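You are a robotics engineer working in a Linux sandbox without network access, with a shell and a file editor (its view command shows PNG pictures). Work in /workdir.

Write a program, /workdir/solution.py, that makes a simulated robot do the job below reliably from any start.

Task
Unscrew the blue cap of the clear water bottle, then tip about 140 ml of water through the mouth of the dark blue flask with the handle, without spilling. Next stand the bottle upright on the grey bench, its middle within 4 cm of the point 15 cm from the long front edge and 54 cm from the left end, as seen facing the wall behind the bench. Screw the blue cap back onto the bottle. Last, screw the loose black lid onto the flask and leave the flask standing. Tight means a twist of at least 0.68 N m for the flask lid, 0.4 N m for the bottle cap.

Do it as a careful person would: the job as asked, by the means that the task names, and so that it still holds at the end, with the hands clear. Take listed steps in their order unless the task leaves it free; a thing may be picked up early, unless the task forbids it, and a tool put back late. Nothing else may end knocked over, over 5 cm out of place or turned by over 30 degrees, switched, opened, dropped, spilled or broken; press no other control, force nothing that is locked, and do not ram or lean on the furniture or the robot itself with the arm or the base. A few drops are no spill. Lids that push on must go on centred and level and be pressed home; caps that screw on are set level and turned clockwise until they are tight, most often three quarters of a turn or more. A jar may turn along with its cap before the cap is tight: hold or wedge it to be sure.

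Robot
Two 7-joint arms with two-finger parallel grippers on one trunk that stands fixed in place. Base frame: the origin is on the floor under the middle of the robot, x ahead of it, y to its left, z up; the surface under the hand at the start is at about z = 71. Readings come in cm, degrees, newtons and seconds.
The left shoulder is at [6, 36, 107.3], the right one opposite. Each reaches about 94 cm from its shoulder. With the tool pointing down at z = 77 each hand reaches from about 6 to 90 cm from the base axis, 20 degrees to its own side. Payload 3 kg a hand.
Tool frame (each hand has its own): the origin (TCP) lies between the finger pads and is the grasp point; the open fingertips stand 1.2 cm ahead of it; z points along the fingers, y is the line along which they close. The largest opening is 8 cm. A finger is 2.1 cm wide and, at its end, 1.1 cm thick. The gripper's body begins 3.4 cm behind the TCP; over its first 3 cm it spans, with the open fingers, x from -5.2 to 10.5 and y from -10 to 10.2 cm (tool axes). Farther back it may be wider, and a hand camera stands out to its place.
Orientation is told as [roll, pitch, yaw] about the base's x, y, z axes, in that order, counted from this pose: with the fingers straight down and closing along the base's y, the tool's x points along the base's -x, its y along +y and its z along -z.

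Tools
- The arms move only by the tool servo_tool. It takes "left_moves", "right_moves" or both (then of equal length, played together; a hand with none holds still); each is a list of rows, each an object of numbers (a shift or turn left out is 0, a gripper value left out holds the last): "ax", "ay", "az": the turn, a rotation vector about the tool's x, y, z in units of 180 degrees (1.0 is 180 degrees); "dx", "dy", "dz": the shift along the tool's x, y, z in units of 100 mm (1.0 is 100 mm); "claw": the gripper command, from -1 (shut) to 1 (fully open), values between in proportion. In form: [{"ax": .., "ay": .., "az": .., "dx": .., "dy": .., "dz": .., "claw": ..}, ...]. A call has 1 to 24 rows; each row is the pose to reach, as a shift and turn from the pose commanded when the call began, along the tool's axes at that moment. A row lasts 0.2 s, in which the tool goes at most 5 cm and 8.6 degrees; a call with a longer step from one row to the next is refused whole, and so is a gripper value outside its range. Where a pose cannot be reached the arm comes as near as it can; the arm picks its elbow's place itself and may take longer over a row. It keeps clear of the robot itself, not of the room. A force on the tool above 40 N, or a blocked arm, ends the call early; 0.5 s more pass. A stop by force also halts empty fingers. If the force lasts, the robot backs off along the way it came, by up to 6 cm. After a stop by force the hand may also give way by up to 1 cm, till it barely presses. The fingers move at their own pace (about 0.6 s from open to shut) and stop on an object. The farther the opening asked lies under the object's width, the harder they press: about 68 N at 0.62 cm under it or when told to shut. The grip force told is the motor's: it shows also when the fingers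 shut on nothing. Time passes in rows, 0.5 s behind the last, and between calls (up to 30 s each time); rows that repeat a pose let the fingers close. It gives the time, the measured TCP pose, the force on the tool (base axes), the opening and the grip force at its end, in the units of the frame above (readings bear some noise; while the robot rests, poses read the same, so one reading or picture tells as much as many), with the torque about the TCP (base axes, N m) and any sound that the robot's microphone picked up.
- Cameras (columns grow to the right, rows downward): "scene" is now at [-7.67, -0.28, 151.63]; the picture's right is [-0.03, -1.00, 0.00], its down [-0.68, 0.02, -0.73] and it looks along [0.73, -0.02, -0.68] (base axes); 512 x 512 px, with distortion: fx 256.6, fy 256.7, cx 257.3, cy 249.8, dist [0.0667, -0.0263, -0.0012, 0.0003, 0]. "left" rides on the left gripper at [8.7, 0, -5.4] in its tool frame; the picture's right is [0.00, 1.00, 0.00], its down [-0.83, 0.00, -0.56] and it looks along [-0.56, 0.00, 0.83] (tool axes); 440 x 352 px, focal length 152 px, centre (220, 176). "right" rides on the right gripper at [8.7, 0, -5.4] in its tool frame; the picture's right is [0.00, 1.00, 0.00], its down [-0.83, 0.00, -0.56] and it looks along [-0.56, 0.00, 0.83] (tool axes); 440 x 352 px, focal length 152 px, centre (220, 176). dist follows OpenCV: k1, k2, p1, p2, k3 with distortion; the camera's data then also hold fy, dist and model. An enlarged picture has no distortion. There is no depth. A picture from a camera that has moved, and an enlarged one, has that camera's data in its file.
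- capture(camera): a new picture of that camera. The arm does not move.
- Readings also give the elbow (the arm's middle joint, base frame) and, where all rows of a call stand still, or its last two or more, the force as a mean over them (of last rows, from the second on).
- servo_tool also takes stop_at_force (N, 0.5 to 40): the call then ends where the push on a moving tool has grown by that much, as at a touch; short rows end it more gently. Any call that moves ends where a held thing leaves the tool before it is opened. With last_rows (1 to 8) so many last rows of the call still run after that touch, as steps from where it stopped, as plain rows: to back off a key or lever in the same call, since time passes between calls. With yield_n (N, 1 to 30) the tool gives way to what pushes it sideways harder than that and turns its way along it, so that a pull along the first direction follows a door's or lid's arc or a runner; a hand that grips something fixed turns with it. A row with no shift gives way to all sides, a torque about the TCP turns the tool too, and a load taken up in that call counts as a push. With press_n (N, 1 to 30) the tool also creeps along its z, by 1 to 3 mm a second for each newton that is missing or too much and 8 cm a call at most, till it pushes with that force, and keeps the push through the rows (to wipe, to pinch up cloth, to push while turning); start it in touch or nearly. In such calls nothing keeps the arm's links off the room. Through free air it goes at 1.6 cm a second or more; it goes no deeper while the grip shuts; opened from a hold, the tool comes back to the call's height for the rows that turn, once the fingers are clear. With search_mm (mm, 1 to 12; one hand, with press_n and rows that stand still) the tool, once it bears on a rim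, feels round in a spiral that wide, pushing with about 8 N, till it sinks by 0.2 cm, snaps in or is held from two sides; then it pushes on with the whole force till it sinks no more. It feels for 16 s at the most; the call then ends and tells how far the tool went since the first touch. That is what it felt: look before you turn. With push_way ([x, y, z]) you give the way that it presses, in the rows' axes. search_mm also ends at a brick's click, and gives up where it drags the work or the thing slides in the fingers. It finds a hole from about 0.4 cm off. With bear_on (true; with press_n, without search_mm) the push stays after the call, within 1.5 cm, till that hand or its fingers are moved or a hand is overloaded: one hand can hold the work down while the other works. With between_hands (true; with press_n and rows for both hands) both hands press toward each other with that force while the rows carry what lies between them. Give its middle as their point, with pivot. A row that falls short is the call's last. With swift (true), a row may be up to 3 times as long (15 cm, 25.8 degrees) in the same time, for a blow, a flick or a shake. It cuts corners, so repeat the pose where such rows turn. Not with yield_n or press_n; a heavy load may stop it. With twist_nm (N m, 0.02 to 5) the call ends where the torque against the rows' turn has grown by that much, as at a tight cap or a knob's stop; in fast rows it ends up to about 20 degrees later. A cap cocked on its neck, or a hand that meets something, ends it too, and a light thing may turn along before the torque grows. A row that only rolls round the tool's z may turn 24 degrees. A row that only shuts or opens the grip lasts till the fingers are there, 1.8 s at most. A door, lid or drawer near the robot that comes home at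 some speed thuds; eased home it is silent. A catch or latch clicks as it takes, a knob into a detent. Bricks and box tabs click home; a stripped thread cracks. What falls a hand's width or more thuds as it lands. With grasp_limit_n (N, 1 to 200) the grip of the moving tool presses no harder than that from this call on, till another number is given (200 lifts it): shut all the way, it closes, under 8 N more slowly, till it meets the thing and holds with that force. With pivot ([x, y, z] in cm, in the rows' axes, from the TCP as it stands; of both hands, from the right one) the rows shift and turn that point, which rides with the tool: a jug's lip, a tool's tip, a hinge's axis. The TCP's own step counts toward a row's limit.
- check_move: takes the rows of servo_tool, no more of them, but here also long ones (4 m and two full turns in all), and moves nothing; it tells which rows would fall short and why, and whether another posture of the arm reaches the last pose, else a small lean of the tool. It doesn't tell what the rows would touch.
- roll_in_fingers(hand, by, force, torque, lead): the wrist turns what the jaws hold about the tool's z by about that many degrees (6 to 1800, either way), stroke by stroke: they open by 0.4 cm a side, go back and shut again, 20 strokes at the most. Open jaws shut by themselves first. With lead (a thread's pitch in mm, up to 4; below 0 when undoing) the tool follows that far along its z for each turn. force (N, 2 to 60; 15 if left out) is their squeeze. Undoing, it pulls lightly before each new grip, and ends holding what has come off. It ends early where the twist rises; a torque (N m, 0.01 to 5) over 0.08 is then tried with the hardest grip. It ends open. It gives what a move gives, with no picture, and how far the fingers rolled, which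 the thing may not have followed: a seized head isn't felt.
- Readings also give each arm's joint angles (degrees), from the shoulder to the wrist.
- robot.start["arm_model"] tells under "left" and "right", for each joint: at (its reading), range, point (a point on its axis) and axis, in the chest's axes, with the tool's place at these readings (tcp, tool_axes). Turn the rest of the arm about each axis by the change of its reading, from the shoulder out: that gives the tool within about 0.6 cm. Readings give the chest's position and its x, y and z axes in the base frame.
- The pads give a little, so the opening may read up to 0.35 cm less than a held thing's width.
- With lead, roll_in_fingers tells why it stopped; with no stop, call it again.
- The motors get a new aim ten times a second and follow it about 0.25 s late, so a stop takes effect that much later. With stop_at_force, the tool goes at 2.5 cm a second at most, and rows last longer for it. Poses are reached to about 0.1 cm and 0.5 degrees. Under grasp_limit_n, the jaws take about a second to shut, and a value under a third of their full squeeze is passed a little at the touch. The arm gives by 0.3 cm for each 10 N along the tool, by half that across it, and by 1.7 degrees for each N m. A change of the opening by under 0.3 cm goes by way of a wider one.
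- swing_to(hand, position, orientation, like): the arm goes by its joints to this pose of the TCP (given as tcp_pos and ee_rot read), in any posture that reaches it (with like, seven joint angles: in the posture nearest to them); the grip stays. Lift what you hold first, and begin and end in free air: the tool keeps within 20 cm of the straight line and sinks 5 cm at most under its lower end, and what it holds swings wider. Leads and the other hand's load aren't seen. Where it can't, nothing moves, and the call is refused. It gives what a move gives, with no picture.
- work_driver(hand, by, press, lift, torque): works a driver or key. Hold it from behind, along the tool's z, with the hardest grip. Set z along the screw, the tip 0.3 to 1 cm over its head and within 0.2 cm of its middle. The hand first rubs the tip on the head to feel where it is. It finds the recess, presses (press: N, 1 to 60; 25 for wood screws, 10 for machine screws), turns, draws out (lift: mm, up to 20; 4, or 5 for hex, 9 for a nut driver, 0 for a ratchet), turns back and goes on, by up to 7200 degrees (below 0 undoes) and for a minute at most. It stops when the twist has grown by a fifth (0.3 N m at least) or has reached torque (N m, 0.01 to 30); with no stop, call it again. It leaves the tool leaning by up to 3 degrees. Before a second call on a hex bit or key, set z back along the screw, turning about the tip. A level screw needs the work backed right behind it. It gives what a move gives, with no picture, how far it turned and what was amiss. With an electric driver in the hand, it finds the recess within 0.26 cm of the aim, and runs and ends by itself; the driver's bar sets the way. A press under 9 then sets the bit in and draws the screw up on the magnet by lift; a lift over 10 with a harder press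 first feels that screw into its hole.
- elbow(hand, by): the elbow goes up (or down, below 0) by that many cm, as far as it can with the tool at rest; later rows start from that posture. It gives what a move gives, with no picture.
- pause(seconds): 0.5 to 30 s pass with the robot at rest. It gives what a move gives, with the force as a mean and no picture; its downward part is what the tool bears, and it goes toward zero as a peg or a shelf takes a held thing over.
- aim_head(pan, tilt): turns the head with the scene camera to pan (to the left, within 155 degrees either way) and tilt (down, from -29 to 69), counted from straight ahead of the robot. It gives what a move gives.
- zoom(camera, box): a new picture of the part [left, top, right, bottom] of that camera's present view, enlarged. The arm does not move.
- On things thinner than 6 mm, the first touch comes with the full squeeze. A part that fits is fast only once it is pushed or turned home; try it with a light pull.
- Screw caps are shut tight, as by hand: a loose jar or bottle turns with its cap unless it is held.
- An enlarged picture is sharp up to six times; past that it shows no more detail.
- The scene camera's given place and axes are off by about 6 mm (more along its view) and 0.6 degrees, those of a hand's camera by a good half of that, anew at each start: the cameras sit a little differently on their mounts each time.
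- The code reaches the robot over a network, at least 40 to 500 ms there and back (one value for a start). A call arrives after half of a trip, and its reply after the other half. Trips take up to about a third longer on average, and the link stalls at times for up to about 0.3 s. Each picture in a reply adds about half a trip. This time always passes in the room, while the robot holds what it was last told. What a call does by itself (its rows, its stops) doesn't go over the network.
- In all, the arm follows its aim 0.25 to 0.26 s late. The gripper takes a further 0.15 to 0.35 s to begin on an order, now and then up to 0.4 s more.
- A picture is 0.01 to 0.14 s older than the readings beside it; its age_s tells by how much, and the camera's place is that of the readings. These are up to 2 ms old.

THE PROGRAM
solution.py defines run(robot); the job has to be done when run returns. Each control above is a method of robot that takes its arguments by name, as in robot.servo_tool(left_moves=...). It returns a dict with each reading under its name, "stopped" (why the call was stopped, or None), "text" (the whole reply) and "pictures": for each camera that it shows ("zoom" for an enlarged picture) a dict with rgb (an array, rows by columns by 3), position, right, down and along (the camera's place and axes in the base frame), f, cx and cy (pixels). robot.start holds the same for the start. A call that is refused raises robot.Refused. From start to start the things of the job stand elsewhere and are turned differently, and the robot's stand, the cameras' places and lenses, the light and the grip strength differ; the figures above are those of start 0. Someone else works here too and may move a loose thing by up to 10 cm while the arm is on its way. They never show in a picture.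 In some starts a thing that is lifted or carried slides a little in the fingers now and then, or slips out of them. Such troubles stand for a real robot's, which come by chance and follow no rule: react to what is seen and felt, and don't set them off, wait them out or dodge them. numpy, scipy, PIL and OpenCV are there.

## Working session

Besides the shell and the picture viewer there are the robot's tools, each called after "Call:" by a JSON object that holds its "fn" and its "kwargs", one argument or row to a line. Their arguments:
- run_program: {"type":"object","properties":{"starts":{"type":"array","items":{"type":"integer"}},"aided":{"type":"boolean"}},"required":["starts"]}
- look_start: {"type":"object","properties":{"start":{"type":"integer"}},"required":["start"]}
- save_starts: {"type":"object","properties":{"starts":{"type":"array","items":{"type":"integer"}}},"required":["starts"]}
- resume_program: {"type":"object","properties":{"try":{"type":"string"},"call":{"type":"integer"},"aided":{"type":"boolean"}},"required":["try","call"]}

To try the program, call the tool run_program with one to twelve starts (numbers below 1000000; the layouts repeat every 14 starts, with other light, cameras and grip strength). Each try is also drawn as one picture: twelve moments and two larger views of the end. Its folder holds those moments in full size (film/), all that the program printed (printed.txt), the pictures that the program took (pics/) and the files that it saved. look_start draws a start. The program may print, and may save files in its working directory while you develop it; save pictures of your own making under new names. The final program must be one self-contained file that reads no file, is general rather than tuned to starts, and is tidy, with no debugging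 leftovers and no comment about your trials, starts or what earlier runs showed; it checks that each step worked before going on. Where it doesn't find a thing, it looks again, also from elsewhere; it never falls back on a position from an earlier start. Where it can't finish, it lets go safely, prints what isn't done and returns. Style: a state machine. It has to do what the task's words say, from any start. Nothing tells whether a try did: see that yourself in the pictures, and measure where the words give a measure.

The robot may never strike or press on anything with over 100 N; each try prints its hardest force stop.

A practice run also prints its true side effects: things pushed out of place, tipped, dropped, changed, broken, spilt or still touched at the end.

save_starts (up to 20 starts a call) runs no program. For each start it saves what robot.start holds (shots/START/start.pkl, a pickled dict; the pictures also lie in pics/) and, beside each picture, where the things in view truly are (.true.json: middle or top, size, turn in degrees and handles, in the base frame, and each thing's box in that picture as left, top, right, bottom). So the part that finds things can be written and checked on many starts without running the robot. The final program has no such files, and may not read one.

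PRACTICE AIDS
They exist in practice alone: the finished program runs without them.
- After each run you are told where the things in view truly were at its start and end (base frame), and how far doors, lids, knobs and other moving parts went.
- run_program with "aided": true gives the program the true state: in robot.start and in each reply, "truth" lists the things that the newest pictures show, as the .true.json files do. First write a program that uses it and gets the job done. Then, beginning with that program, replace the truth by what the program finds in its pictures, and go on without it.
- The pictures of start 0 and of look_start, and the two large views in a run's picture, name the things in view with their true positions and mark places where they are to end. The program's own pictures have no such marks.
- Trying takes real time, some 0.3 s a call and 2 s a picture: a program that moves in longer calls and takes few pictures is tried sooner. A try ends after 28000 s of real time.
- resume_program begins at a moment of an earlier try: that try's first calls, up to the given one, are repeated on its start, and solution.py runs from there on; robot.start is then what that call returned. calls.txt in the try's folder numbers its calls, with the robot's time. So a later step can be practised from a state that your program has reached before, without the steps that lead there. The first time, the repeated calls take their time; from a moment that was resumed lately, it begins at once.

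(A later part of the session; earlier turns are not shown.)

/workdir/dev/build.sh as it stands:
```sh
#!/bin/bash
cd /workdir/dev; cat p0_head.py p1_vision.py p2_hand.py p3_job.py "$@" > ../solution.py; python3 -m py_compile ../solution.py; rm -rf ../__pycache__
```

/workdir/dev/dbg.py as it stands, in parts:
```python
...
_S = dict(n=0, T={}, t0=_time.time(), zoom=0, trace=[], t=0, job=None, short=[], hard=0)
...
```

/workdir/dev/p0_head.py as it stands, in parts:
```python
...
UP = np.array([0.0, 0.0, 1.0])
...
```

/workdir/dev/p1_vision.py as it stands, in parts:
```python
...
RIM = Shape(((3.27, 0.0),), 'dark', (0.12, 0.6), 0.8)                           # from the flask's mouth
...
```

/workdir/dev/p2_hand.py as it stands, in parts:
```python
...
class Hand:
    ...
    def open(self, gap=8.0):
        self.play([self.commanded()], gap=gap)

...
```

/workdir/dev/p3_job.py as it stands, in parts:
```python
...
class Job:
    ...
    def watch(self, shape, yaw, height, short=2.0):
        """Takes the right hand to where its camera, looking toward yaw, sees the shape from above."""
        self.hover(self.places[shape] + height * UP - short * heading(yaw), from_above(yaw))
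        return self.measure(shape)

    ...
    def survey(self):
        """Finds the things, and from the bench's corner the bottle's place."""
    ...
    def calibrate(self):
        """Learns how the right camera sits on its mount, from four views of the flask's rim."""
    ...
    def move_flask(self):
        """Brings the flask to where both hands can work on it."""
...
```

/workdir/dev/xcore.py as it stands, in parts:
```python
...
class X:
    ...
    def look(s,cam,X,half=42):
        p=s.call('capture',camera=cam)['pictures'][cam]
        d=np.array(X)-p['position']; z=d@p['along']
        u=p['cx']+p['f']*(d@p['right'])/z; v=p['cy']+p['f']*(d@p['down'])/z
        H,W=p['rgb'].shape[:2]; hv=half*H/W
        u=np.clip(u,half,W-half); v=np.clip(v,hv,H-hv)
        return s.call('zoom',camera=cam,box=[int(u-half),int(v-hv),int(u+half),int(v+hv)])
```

Call:
{"fn": "run_program", "kwargs": {
  "starts": [14,15,16,17,18,19,20,21,22,23,24,25],
  "aided": true
}}

```text
start 14: the program ran to its end; ended at 729 s after 401 calls; force stops 0; side effects: none; picture: runs/020_start14/film.png
truly, at the start (base frame, cm): water bottle middle [65.5, 16.9, 82.5], turned 157.0 degrees; flask middle [52.1, 3.5, 79.5], turned 13.0 degrees; bench front top [60.0, -1.0, 71.0], turned -90.0 degrees; bottle cap middle [65.5, 16.9, 93.6], turned 157.0 degrees; flask lid middle [59.0, -22.9, 72.8], turned -90.0 degrees
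truly, at the end (base frame, cm): water bottle middle [62.0, 15.0, 82.5], turned 154.0 degrees; flask middle [55.4, -10.2, 79.5], turned -39.0 degrees; bench front top [60.0, -1.0, 71.0], turned -90.0 degrees; flask lid middle [53.8, -8.9, 89.9], turned -68.0 degrees; bottle cap middle [62.0, 15.0, 93.7], turned 88.0 degrees
truly, parts that move: front wall turns from 0 (shut) to 90 (open) degrees: 0 at the start, 0 to 0 on the way, -0 at the end; left front corner flap turns from 0 (shut) to 90 (open) degrees: 3.6 at the start, 3.6 to 3.6 on the way, 3.6 at the end; right front corner flap turns from 0 (shut) to 90 (open) degrees: 0 at the start, 0 to 0 on the way, 0 at the end; left front corner flap tab turns from 0 (shut) to 60 (open) degrees: -0 at the start, -0 to -0 on the way, -0 at the end; left front corner flap turns from 0 (shut) to 90 (open) degrees: 3.6 at the start, 3.6 to 3.6 on the way, 3.6 at the end; left front corner flap turns from 0 (shut) to 90 (open) degrees: 1.1 at the start, 1.1 to 1.1 on the way, 1.1 at the end; left side wall turns from 0 (shut) to 90 (open) degrees: 2.2 at the start, 2.2 to 2.2 on the way, 2.2 at the end; front wall turns from 0 (shut) to 90 (open) degrees: 0 at the start, 0 to 0 on the way, 0 at the end
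#78 STAGED unscrew_cap at [65.44,16.88,96.03] gap 0.0 -> [65.4, 16.8, 94.0] 0
#78 The cap has left the hand.
#100 screwed cap True T ['0.58 '] off [0.06,-0.02,0.05]
#163 Poured about 139 ml.
#186 Trying "take_cap" anew: the fingers met something beside the cap.
#198 Trying "take_cap" anew: the fingers met something beside the cap.
#215 heard: thud
#218 STAGED set_cap at [63.53,7.17,97.27] gap 0.01 -> [63.4, 8.1, 71.7] 0
#218 Trying "set_cap" anew: the held thing left the tool.
#218 The cap has left the hand.
#315 screwed cap True T ['0.58 '] off [0.01,-0.01,-0.01]
#390 screwed lid True T ['0.97 '] off [-0.03,0.02,-0.05]
#401 All steps are done.
sim 729 real 1897

start 15: the program ran to its end; ended at 152 s after 118 calls; force stops 0; side effects: none; picture: runs/020_start15/film.png
truly, at the start (base frame, cm): water bottle middle [55.3, 15.5, 82.5], turned 36.0 degrees; flask middle [67.3, -3.5, 79.5], turned 5.0 degrees; bench front top [60.0, -1.0, 71.0], turned -90.0 degrees; bottle cap middle [55.3, 15.5, 93.6], turned 36.0 degrees
truly, at the end (base frame, cm): water bottle middle [55.3, 15.5, 82.5], turned 36.0 degrees; flask middle [55.1, -7.2, 79.5], turned -39.0 degrees; bench front top [60.0, -1.0, 71.0], turned -90.0 degrees; bottle cap middle [55.3, 15.5, 93.6], turned 36.0 degrees; flask lid middle [59.0, -22.9, 72.8], turned -90.0 degrees
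truly, parts that move: right front corner flap tab turns from 0 (shut) to 60 (open) degrees: 0.1 at the start, 0.1 to 0.1 on the way, 0.1 at the end; right front corner flap turns from 0 (shut) to 90 (open) degrees: 0 at the start, 0 to 0 on the way, 0 at the end; right front corner flap turns from 0 (shut) to 90 (open) degrees: 0 at the start, 0 to 0 on the way, 0 at the end; front wall turns from 0 (shut) to 90 (open) degrees: 0 at the start, 0 to 0 on the way, 0 at the end; front wall turns from 0 (shut) to 90 (open) degrees: 0 at the start, 0 to 0 on the way, 0 at the end; left front corner flap turns from 0 (shut) to 90 (open) degrees: 3.6 at the start, 3.6 to 3.6 on the way, 3.6 at the end; left front corner flap tab turns from 0 (shut) to 60 (open) degrees: -0 at the start, -0 to -0 on the way, -0 at the end; left front corner flap turns from 0 (shut) to 90 (open) degrees: 3.6 at the start, 3.6 to 3.6 on the way, 3.6 at the end
#118 Giving up: the step "move_flask" keeps failing.
#118 Not done: screw the lid onto the flask.
sim 151 real 237

start 16: the program ran to its end; ended at 760 s after 405 calls; force stops 0; side effects: water bottle/cap was dropped, not set down; picture: runs/020_start16/film.png
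truly, at the start (base frame, cm): water bottle middle [51.4, 18.8, 82.5], turned 151.0 degrees; flask middle [49.7, 0.2, 79.5], turned 164.0 degrees; bench front top [55.0, 4.0, 71.0], turned -90.0 degrees; bottle cap middle [51.4, 18.8, 93.6], turned 151.0 degrees
truly, at the end (base frame, cm): water bottle middle [56.8, 19.5, 82.5], turned 155.0 degrees; flask middle [48.0, -3.3, 79.5], turned -92.0 degrees; bench front top [55.0, 4.0, 71.0], turned -90.0 degrees; bottle cap middle [56.8, 19.5, 93.7], turned -39.0 degrees; flask lid middle [48.1, -1.2, 89.9], turned -57.0 degrees
truly, parts that move: right front corner flap turns from 0 (shut) to 90 (open) degrees: 0 at the start, 0 to 0 on the way, 0 at the end; right front corner flap turns from 0 (shut) to 90 (open) degrees: 0 at the start, 0 to 0 on the way, 0 at the end; right front corner flap turns from 0 (shut) to 90 (open) degrees: 0 at the start, 0 to 0 on the way, 0 at the end; front wall turns from 0 (shut) to 90 (open) degrees: 0 at the start, 0 to 0 on the way, 0 at the end; left front corner flap turns from 0 (shut) to 90 (open) degrees: 3.6 at the start, 1.1 to 3.6 on the way, 3.6 at the end; right front corner flap tab turns from 0 (shut) to 60 (open) degrees: 0.1 at the start, 0.1 to 0.1 on the way, 0.1 at the end; front wall turns from 0 (shut) to 90 (open) degrees: 0 at the start, 0 to 0 on the way, 0 at the end; front wall turns from 0 (shut) to 90 (open) degrees: 0 at the start, 0 to 0 on the way, 0 at the end
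#68 heard: thud
#71 STAGED park_cap at [55.00,10.96,99.48] gap 0.01 -> [55.5, 10.1, 71.7] 0
#71 Trying "park_cap" anew: the held thing left the tool.
#71 The cap has left the hand.
#113 Poured about 135 ml.
#193 heard: thud
#196 STAGED set_cap at [56.70,19.75,96.86] gap 0.01 -> [59.5, 13.0, 71.7] 180
#196 Trying "set_cap" anew: the held thing left the tool.
#196 The cap has left the hand.
#303 screwed cap True T ['0.61 '] off [0.08,-0.04,0.03]
#394 screwed lid True T ['0.96 '] off [0.06,-0.11,-0.05]
#405 All steps are done.
sim 759 real 1852

start 17: the program ran to its end; ended at 179 s after 117 calls; force stops 0; side effects: none; picture: runs/020_start17/film.png
truly, at the start (base frame, cm): water bottle middle [61.1, 18.4, 82.5], turned 27.0 degrees; flask middle [49.3, 3.0, 79.5], turned -83.0 degrees; bench front top [55.0, 4.0, 71.0], turned -90.0 degrees; bottle cap middle [61.1, 18.4, 93.6], turned 27.0 degrees; flask lid middle [54.0, -17.9, 72.8], turned -90.0 degrees
truly, at the end (base frame, cm): water bottle middle [61.1, 18.4, 82.5], turned 27.0 degrees; flask middle [47.1, -2.6, 79.5], turned -84.0 degrees; bench front top [55.0, 4.0, 71.0], turned -90.0 degrees; bottle cap middle [61.1, 18.4, 93.6], turned 27.0 degrees
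truly, parts that move: front wall turns from 0 (shut) to 90 (open) degrees: 0 at the start, 0 to 0 on the way, 0 at the end; right front corner flap turns from 0 (shut) to 90 (open) degrees: 0 at the start, 0 to 0 on the way, 0 at the end; left front corner flap turns from 0 (shut) to 90 (open) degrees: 3.6 at the start, 3.6 to 3.6 on the way, 3.6 at the end; right front corner flap turns from 0 (shut) to 90 (open) degrees: 0 at the start, 0 to 0 on the way, 0 at the end; right front corner flap turns from 0 (shut) to 90 (open) degrees: 0 at the start, 0 to 0 on the way, 0 at the end; top cabinet drawer slides from 0 (shut) to 455 (open) mm: 0 at the start, 0 to 0 on the way, 0 at the end; right side wall turns from 0 (shut) to 90 (open) degrees: 0 at the start, 0 to 0 on the way, 0 at the end; middle cabinet drawer slides from 0 (shut) to 455 (open) mm: 0 at the start, 0 to 0 on the way, 0 at the end
#75 heard: thud
#78 STAGED set_lid at [49.61,-7.78,92.81] gap 0.0 -> [53.7, -18.1, 92.5] 0
#78 Trying "set_lid" anew: the held thing left the tool.
#78 The lid has left the hand.
#101 Trying "make_way" anew: the lid was not where it had been.
#117 Giving up: the lid is nowhere to be seen.
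#117 Not done: screw the lid onto the flask.
sim 176 real 278

start 18: the program ran to its end; ended at 323 s after 198 calls; force stops 0; side effects: none; picture: runs/020_start18/film.png
truly, at the start (base frame, cm): water bottle middle [49.1, 24.4, 82.5], turned -83.0 degrees; flask middle [49.8, 5.6, 79.5], turned 140.0 degrees; bench front top [50.0, 9.0, 71.0], turned -90.0 degrees; bottle cap middle [49.1, 24.4, 93.6], turned -83.0 degrees; marker cap middle [65.0, -23.9, 72.0], turned 179.0 degrees; flask lid middle [49.0, -12.9, 72.8], turned -90.0 degrees; black marker pen middle [64.8, -28.9, 71.9], turned 180.0 degrees; right front corner flap middle [80.2, 3.2, 74.0], turned to 0.0 degrees (shut 0.0, open 90.0)
truly, at the end (base frame, cm): water bottle middle [49.1, 24.4, 82.5], turned -83.0 degrees; flask middle [43.4, 2.6, 79.5], turned -97.0 degrees; bench front top [50.0, 9.0, 71.0], turned -90.0 degrees; bottle cap middle [49.1, 24.4, 93.6], turned -83.0 degrees
truly, parts that move: right front corner flap turns from 0 (shut) to 90 (open) degrees: 0 at the start, 0 to 0 on the way, 0 at the end; front wall turns from 0 (shut) to 90 (open) degrees: 0 at the start, 0 to 0 on the way, 0 at the end; front wall turns from 0 (shut) to 90 (open) degrees: 0 at the start, 0 to 0 on the way, 0 at the end; front wall turns from 0 (shut) to 90 (open) degrees: 0 at the start, 0 to 0 on the way, 0 at the end; left front corner flap tab turns from 0 (shut) to 60 (open) degrees: -0 at the start, -0 to -0 on the way, -0 at the end; left front corner flap turns from 0 (shut) to 90 (open) degrees: 3.6 at the start, 3.6 to 3.6 on the way, 3.6 at the end; right side wall turns from 0 (shut) to 90 (open) degrees: 0 at the start, 0 to 0 on the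 way, 0 at the end; right front corner flap tab turns from 0 (shut) to 60 (open) degrees: 0.1 at the start, 0.1 to 0.1 on the way, 0.1 at the end
#72 heard: thud
#75 STAGED set_lid at [44.63,1.16,92.66] gap 0.03 -> [54.3, -11.7, 72.8] 180
#75 Trying "set_lid" anew: the held thing left the tool.
#75 The lid has left the hand.
#91 Trying "take_lid" anew: the lid was not where it had been.
#110 STAGED set_lid at [43.59,4.66,92.66] gap 0.0 -> [43.9, 4.3, 89.3] 165
#110 Trying "set_lid" anew: the held thing left the tool.
#110 The lid has left the hand.
#172 screwed lid False T ['-0.03'] off [0.00,0.00,-0.00]
#172 The lid does not sit tight.
#194 Giving up: the lid is nowhere to be seen.
#198 Not done: screw the lid onto the flask.
sim 323 real 540

start 19: the program ran to its end; ended at 137 s after 103 calls; force stops 0; side effects: none; picture: runs/020_start19/film.png
truly, at the start (base frame, cm): water bottle middle [66.4, 20.5, 82.5], turned -18.0 degrees; flask middle [77.6, 0.7, 79.5], turned -105.0 degrees; bench front top [75.0, 4.0, 71.0], turned -90.0 degrees; bottle cap middle [66.4, 20.5, 93.6], turned -18.0 degrees
truly, at the end (base frame, cm): water bottle middle [66.4, 20.5, 82.5], turned -18.0 degrees; flask middle [68.0, -3.3, 79.5], turned -95.0 degrees; bench front top [75.0, 4.0, 71.0], turned -90.0 degrees; bottle cap middle [66.4, 20.5, 93.6], turned -18.0 degrees; flask lid middle [74.0, -17.9, 72.8], turned -90.0 degrees
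truly, parts that move: right front corner flap turns from 0 (shut) to 90 (open) degrees: 0 at the start, 0 to 0 on the way, 0 at the end; right front corner flap turns from 0 (shut) to 90 (open) degrees: 0 at the start, 0 to 0 on the way, 0 at the end; front wall turns from 0 (shut) to 90 (open) degrees: 0 at the start, 0 to 0 on the way, 0 at the end; right front corner flap tab turns from 0 (shut) to 60 (open) degrees: 0.1 at the start, 0.1 to 0.1 on the way, 0.1 at the end; front wall turns from 0 (shut) to 90 (open) degrees: 0 at the start, 0 to 0 on the way, 0 at the end; front wall turns from 0 (shut) to 90 (open) degrees: 0 at the start, 0 to 0 on the way, 0 at the end; left front corner flap tab turns from 0 (shut) to 60 (open) degrees: -0 at the start, -0 to -0 on the way, -0 at the end; left front corner flap turns from 0 (shut) to 90 (open) degrees: 3.6 at the start, 3.6 to 3.6 on the way, 3.6 at the end
#48 Trying "hold_flask" anew: the flask's handle was not seen.
#71 Trying "hold_flask" anew: the flask's handle was not seen.
#80 Trying "hold_flask" anew: the flask's handle was not seen.
#103 Trying "hold_flask" anew: the flask's handle was not seen.
#103 Giving up: the step "hold_flask" keeps failing.
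#103 Not done: screw the lid onto the flask.
sim 136 real 191

start 20: the program ran to its end; ended at 790 s after 361 calls; force stops 0; side effects: none; picture: runs/020_start20/film.png
truly, at the start (base frame, cm): water bottle middle [60.1, 20.2, 82.5], turned 142.0 degrees; flask middle [61.9, -1.8, 79.5], turned 117.0 degrees; bench front top [55.0, 4.0, 71.0], turned -90.0 degrees; bottle cap middle [60.1, 20.2, 93.6], turned 142.0 degrees
truly, at the end (base frame, cm): water bottle middle [56.5, 20.0, 82.5], turned 142.0 degrees; flask middle [48.0, -3.1, 79.5], turned -91.0 degrees; bench front top [55.0, 4.0, 71.0], turned -90.0 degrees; bottle cap middle [56.5, 20.0, 93.7], turned 175.0 degrees; flask lid middle [47.9, -1.0, 89.9], turned -60.0 degrees
truly, parts that move: right front corner flap tab turns from 0 (shut) to 60 (open) degrees: 0.1 at the start, 0.1 to 0.1 on the way, 0.1 at the end; right front corner flap turns from 0 (shut) to 90 (open) degrees: 0 at the start, 0 to 0 on the way, 0 at the end; right front corner flap turns from 0 (shut) to 90 (open) degrees: 0 at the start, 0 to 0 on the way, 0 at the end; front wall turns from 0 (shut) to 90 (open) degrees: 0 at the start, 0 to 0 on the way, 0 at the end; front wall turns from 0 (shut) to 90 (open) degrees: 0 at the start, 0 to 0 on the way, 0 at the end; right side wall turns from 0 (shut) to 90 (open) degrees: 0 at the start, 0 to 0 on the way, 0 at the end; left front corner flap turns from 0 (shut) to 90 (open) degrees: 3.6 at the start, 3.6 to 3.6 on the way, 3.6 at the end; right side wall front tab turns from 0 (shut) to 60 (open) degrees: 0.1 at the start, 0.1 to 0.1 on the way, 0.1 at the end
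#81 STAGED lift_bottle at [60.66,14.43,84.09] gap 6.14 -> [60.6, 14.5, 82.5] 0
#81 Trying "lift_bottle" anew: the held thing left the tool.
#86 The bottle does not hang as it was gripped.
#129 Poured about 135 ml.
#157 heard: thud
#160 STAGED set_cap at [56.72,18.64,96.98] gap 0.0 -> [55.1, 10.5, 71.7] 0
#160 Trying "set_cap" anew: the held thing left the tool.
#160 The cap has left the hand.
#258 screwed cap True T ['0.58 '] off [0.07,0.07,0.00]
#350 screwed lid True T ['0.95 '] off [0.12,-0.06,-0.10]
#361 All steps are done.
sim 789 real 1919

start 21: the program ran to its end; ended at 745 s after 336 calls; force stops 0; side effects: none; picture: runs/020_start21/film.png
truly, at the start (base frame, cm): water bottle middle [68.3, 20.7, 82.5], turned 140.0 degrees; flask middle [74.4, 4.3, 79.5], turned -21.0 degrees; bench front top [75.0, 4.0, 71.0], turned -90.0 degrees; bottle cap middle [68.3, 20.7, 93.6], turned 140.0 degrees; flask lid middle [74.0, -17.9, 72.8], turned -90.0 degrees
truly, at the end (base frame, cm): water bottle middle [75.9, 18.5, 82.5], turned 135.0 degrees; flask middle [71.0, -2.2, 79.5], turned -34.0 degrees; bench front top [75.0, 4.0, 71.0], turned -90.0 degrees; bottle cap middle [75.9, 18.5, 93.7], turned -124.0 degrees
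truly, parts that move: front wall turns from 0 (shut) to 90 (open) degrees: 0 at the start, 0 to 0 on the way, 0 at the end; front wall turns from 0 (shut) to 90 (open) degrees: 0 at the start, 0 to 0 on the way, 0 at the end; left front corner flap tab turns from 0 (shut) to 60 (open) degrees: -0 at the start, -0 to -0 on the way, -0 at the end; right front corner flap turns from 0 (shut) to 90 (open) degrees: 0 at the start, 0 to 0 on the way, 0 at the end; front wall turns from 0 (shut) to 90 (open) degrees: 0 at the start, 0 to 0 on the way, 0 at the end; left front corner flap turns from 0 (shut) to 90 (open) degrees: 3.6 at the start, 3.6 to 3.6 on the way, 3.6 at the end; right front corner flap tab turns from 0 (shut) to 60 (open) degrees: 0.1 at the start, 0.1 to 0.1 on the way, 0.1 at the end; right front corner flap turns from 0 (shut) to 90 (open) degrees: 0 at the start, 0 to 0 on the way, 0 at the end
#77 heard: thud
#80 STAGED park_cap at [69.49,7.19,99.64] gap 0.01 -> [70.6, 6.5, 71.7] 0
#80 Trying "park_cap" anew: the held thing left the tool.
#80 The cap has left the hand.
#116 Poured about 143 ml.
#164 heard: thud
#165 Trying "park_cap" anew: stopped in row 1 (right hand): the held thing left the tool; the commanded pose i
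#165 The cap has left the hand.
#228 screwed cap True T ['0.60 '] off [-0.03,-0.09,0.08]
#298 STAGED set_lid at [69.35,-1.09,92.82] gap 1.69 -> [69.4, -1.0, 90.3] 0
#298 Trying "set_lid" anew: the held thing left the tool.
#298 The lid has left the hand.
#325 screwed lid True T ['1.02 '] off [0.05,0.05,-0.02]
#336 All steps are done.
sim 744 real 1872

start 22: the program ran to its end; ended at 583 s after 322 calls; force stops 0; side effects: none; picture: runs/020_start22/film.png
truly, at the start (base frame, cm): water bottle middle [54.2, 25.0, 82.5], turned 8.0 degrees; flask middle [58.6, 10.0, 79.5], turned -170.0 degrees; bench front top [60.0, 9.0, 71.0], turned -90.0 degrees; bottle cap middle [54.2, 25.0, 93.6], turned 8.0 degrees
truly, at the end (base frame, cm): water bottle middle [61.0, 24.2, 82.5], turned 5.0 degrees; flask middle [53.5, 2.3, 79.5], turned -91.0 degrees; bench front top [60.0, 9.0, 71.0], turned -90.0 degrees; bottle cap middle [61.0, 24.2, 93.7], turned 101.0 degrees; flask lid middle [53.4, 4.4, 89.9], turned -61.0 degrees
truly, parts that move: right front corner flap turns from 0 (shut) to 90 (open) degrees: 0 at the start, 0 to 0 on the way, 0 at the end; front wall turns from 0 (shut) to 90 (open) degrees: 0 at the start, 0 to 0 on the way, 0 at the end; front wall turns from 0 (shut) to 90 (open) degrees: 0 at the start, 0 to 0 on the way, 0 at the end; front wall turns from 0 (shut) to 90 (open) degrees: 0 at the start, 0 to 0 on the way, 0 at the end; left front corner flap tab turns from 0 (shut) to 60 (open) degrees: -0 at the start, -0 to -0 on the way, 0 at the end; left front corner flap turns from 0 (shut) to 90 (open) degrees: 3.6 at the start, 3.6 to 3.6 on the way, 3.6 at the end; left front corner flap turns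 from 0 (shut) to 90 (open) degrees: 1.1 at the start, 1.1 to 1.1 on the way, 1.1 at the end; left front corner flap turns from 0 (shut) to 90 (open) degrees: 3.6 at the start, 3.6 to 3.6 on the way, 3.6 at the end
#68 heard: thud
#71 STAGED park_cap at [62.62,9.24,99.53] gap 0.02 -> [64.1, 6.8, 71.7] 0
#71 Trying "park_cap" anew: the held thing left the tool.
#71 The cap has left the hand.
#101 Poured about 138 ml.
#108 STAGED stand_bottle at [63.78,19.21,84.23] gap 5.94 -> [64.4, 18.0, 82.5] 0
#108 Trying "stand_bottle" anew: the held thing left the tool.
#213 screwed cap True T ['0.59 '] off [-0.03,-0.15,0.08]
#311 screwed lid True T ['0.95 '] off [0.01,0.04,-0.05]
#322 All steps are done.
sim 583 real 1421

start 23: the program ran to its end; ended at 108 s after 97 calls; force stops 0; side effects: none; picture: runs/020_start23/film.png
truly, at the start (base frame, cm): water bottle middle [46.9, 24.2, 82.5], turned -91.0 degrees; flask middle [66.4, 10.4, 79.5], turned 69.0 degrees; bench front top [55.0, 9.0, 71.0], turned -90.0 degrees; bottle cap middle [46.9, 24.2, 93.6], turned -91.0 degrees; flask lid middle [54.0, -12.9, 72.8], turned -90.0 degrees; marker cap middle [70.0, -23.9, 72.0], turned 179.0 degrees; right front corner flap middle [85.2, 3.2, 74.0], turned to 0.0 degrees (shut 0.0, open 90.0)
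truly, at the end (base frame, cm): water bottle middle [46.9, 24.2, 82.5], turned -91.0 degrees; flask middle [52.1, 2.5, 79.5], turned -31.0 degrees; bench front top [55.0, 9.0, 71.0], turned -90.0 degrees; bottle cap middle [46.9, 24.2, 93.6], turned -91.0 degrees; flask lid middle [54.0, -12.9, 72.8], turned -90.0 degrees; right front corner flap tab middle [83.6, 4.7, 74.0], turned to 0.1 degrees (shut 0.0, open 60.0)
truly, parts that move: right front corner flap turns from 0 (shut) to 90 (open) degrees: 0 at the start, 0 to 0 on the way, 0 at the end; right front corner flap turns from 0 (shut) to 90 (open) degrees: 0 at the start, 0 to 0 on the way, 0 at the end; right front corner flap turns from 0 (shut) to 90 (open) degrees: 0 at the start, 0 to 0 on the way, 0 at the end; front wall turns from 0 (shut) to 90 (open) degrees: 0 at the start, 0 to 0 on the way, 0 at the end; front wall turns from 0 (shut) to 90 (open) degrees: 0 at the start, 0 to 0 on the way, 0 at the end; left front corner flap turns from 0 (shut) to 90 (open) degrees: 3.6 at the start, 3.6 to 3.6 on the way, 3.6 at the end; right side wall turns from 0 (shut) to 90 (open) degrees: 0 at the start, 0 to 0 on the way, 0 at the end; right front corner flap tab turns from 0 (shut) to 60 (open) degrees: 0.1 at the start, 0.1 to 0.1 on the way, 0.1 at the end
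#97 Giving up: the step "move_flask" keeps failing.
#97 Not done: screw the lid onto the flask.
sim 107 real 178

start 24: the program ran to its end; ended at 469 s after 241 calls; force stops 0; side effects: water bottle/cap was dropped, not set down; picture: runs/020_start24/film.png
truly, at the start (base frame, cm): water bottle middle [63.7, 18.1, 82.5], turned -18.0 degrees; flask middle [70.6, 1.2, 79.5], turned -173.0 degrees; bench front top [60.0, 4.0, 71.0], turned -90.0 degrees; bottle cap middle [63.7, 18.1, 93.6], turned -18.0 degrees
truly, at the end (base frame, cm): water bottle middle [61.8, 42.4, 82.5], turned -20.0 degrees; flask middle [56.8, -8.7, 79.5], turned -91.0 degrees; bench front top [60.0, 4.0, 71.0], turned -90.0 degrees; bottle cap middle [57.7, -2.0, 71.7], turned -115.0 degrees; flask lid middle [59.0, -17.9, 72.8], turned -90.0 degrees; right front corner flap tab middle [88.6, -0.3, 74.0], turned to 0.1 degrees (shut 0.0, open 60.0); right front corner flap middle [90.0, -1.3, 73.9], turned to 0.0 degrees (shut 0.0, open 90.0); right front corner flap middle [90.2, -1.8, 74.0], turned to 0.0 degrees (shut 0.0, open 90.0); marker cap middle [75.0, -28.9, 72.0], turned 179.0 degrees; front wall middle [90.0, 8.2, 74.0], turned to 0.0 degrees (shut 0.0, open 90.0); front wall middle [90.0, 8.7, 73.9], turned to 0.0 degrees (shut 0.0, open 90.0); mobile phone middle [80.3, 20.0, 71.5], turned -20.0 degrees; left front corner flap tab middle [88.4, 16.6, 74.1], turned to -0.0 degrees (shut 0.0, open 60.0); right side wall front tab middle [95.0, -3.5, 74.0], turned to 0.1 degrees (shut 0.0, open 60.0)
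truly, parts that move: right front corner flap turns from 0 (shut) to 90 (open) degrees: 0 at the start, 0 to 0 on the way, 0 at the end; front wall turns from 0 (shut) to 90 (open) degrees: 0 at the start, 0 to 0 on the way, 0 at the end; right front corner flap tab turns from 0 (shut) to 60 (open) degrees: 0.1 at the start, 0.1 to 0.1 on the way, 0.1 at the end; right front corner flap turns from 0 (shut) to 90 (open) degrees: 0 at the start, 0 to 0 on the way, 0 at the end; right front corner flap turns from 0 (shut) to 90 (open) degrees: 0 at the start, 0 to 0 on the way, 0 at the end; front wall turns from 0 (shut) to 90 (open) degrees: 0 at the start, 0 to 0 on the way, 0 at the end; front wall turns from 0 (shut) to 90 (open) degrees: 0 at the start, 0 to 0 on the way, 0 at the end; left front corner flap tab turns from 0 (shut) to 60 (open) degrees: -0 at the start, -0 to -0 on the way, -0 at the end
#74 heard: thud
#77 STAGED park_cap at [64.96,12.65,99.45] gap 0.0 -> [65.9, 9.6, 71.7] 0
#77 Trying "park_cap" anew: the held thing left the tool.
#77 The cap has left the hand.
#107 Poured about 133 ml.
#187 heard: thud
#190 STAGED set_cap at [60.80,14.79,97.05] gap 0.0 -> [57.7, -2.0, 71.7] 180
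#190 Trying "set_cap" anew: the held thing left the tool.
#190 The cap has left the hand.
#212 Trying "make_way" anew: the cap was not where it had been.
#218 Trying "make_way" anew: the cap was not where it had been.
#224 Trying "make_way" anew: the cap was not where it had been.
#230 Trying "make_way" anew: the cap was not where it had been.
#236 Trying "make_way" anew: the cap was not where it had been.
#236 Giving up: the step "make_way" keeps failing.
#241 Not done: stand the bottle at its place; screw the cap back on; screw the lid onto the flask.
sim 469 real 1193

start 25: the program ran to its end; ended at 199 s after 125 calls; force stops 0; side effects: none; picture: runs/020_start25/film.png
truly, at the start (base frame, cm): water bottle middle [48.6, 18.7, 82.5], turned 47.0 degrees; flask middle [47.1, -5.5, 79.5], turned -127.0 degrees; bench front top [55.0, 4.0, 71.0], turned -90.0 degrees; bottle cap middle [48.6, 18.7, 93.6], turned 47.0 degrees; marker cap middle [70.0, -28.9, 72.0], turned 179.0 degrees; flask lid middle [54.0, -17.9, 72.8], turned -90.0 degrees; black marker pen middle [69.8, -33.9, 71.9], turned 180.0 degrees
truly, at the end (base frame, cm): water bottle middle [57.5, 41.6, 82.5], turned 47.0 degrees; flask middle [49.1, -3.3, 79.5], turned -89.0 degrees; bench front top [55.0, 4.0, 71.0], turned -90.0 degrees; flask lid middle [54.0, -17.9, 72.8], turned -90.0 degrees
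truly, parts that move: right front corner flap turns from 0 (shut) to 90 (open) degrees: 0 at the start, 0 to 0 on the way, 0 at the end; front wall turns from 0 (shut) to 90 (open) degrees: 0 at the start, 0 to 0 on the way, 0 at the end; front wall turns from 0 (shut) to 90 (open) degrees: 0 at the start, 0 to 0 on the way, 0 at the end; front wall turns from 0 (shut) to 90 (open) degrees: 0 at the start, 0 to 0 on the way, 0 at the end; left front corner flap tab turns from 0 (shut) to 60 (open) degrees: -0 at the start, -0 to -0 on the way, 0 at the end; left front corner flap turns from 0 (shut) to 90 (open) degrees: 3.6 at the start, 3.6 to 178.2 on the way, 178.2 at the end; left front corner flap turns from 0 (shut) to 90 (open) degrees: 3.6 at the start, 3.6 to 3.6 on the way, 3.6 at the end; left front corner flap turns from 0 (shut) to 90 (open) degrees: 1.1 at the start, 1.1 to 1.1 on the way, 1.1 at the end
#68 heard: thud
#71 STAGED park_cap at [53.32,10.84,99.51] gap 0.01 -> [80.2, 2.6, 72.8] 115
#71 Trying "park_cap" anew: the held thing left the tool.
#71 The cap has left the hand.
#88 Trying "make_way" anew: the cap was not where it had been.
#94 Trying "make_way" anew: the cap was not where it had been.
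#100 Trying "make_way" anew: the cap was not where it had been.
#106 Trying "make_way" anew: the cap was not where it had been.
#112 Trying "make_way" anew: the cap was not where it had been.
#120 Trying "make_way" anew: the cap was not where it had been.
#120 Giving up: the step "make_way" keeps failing.
#125 Not done: pour the water; stand the bottle at its place; screw the cap back on; screw the lid onto the fl
sim 198 real 362
```

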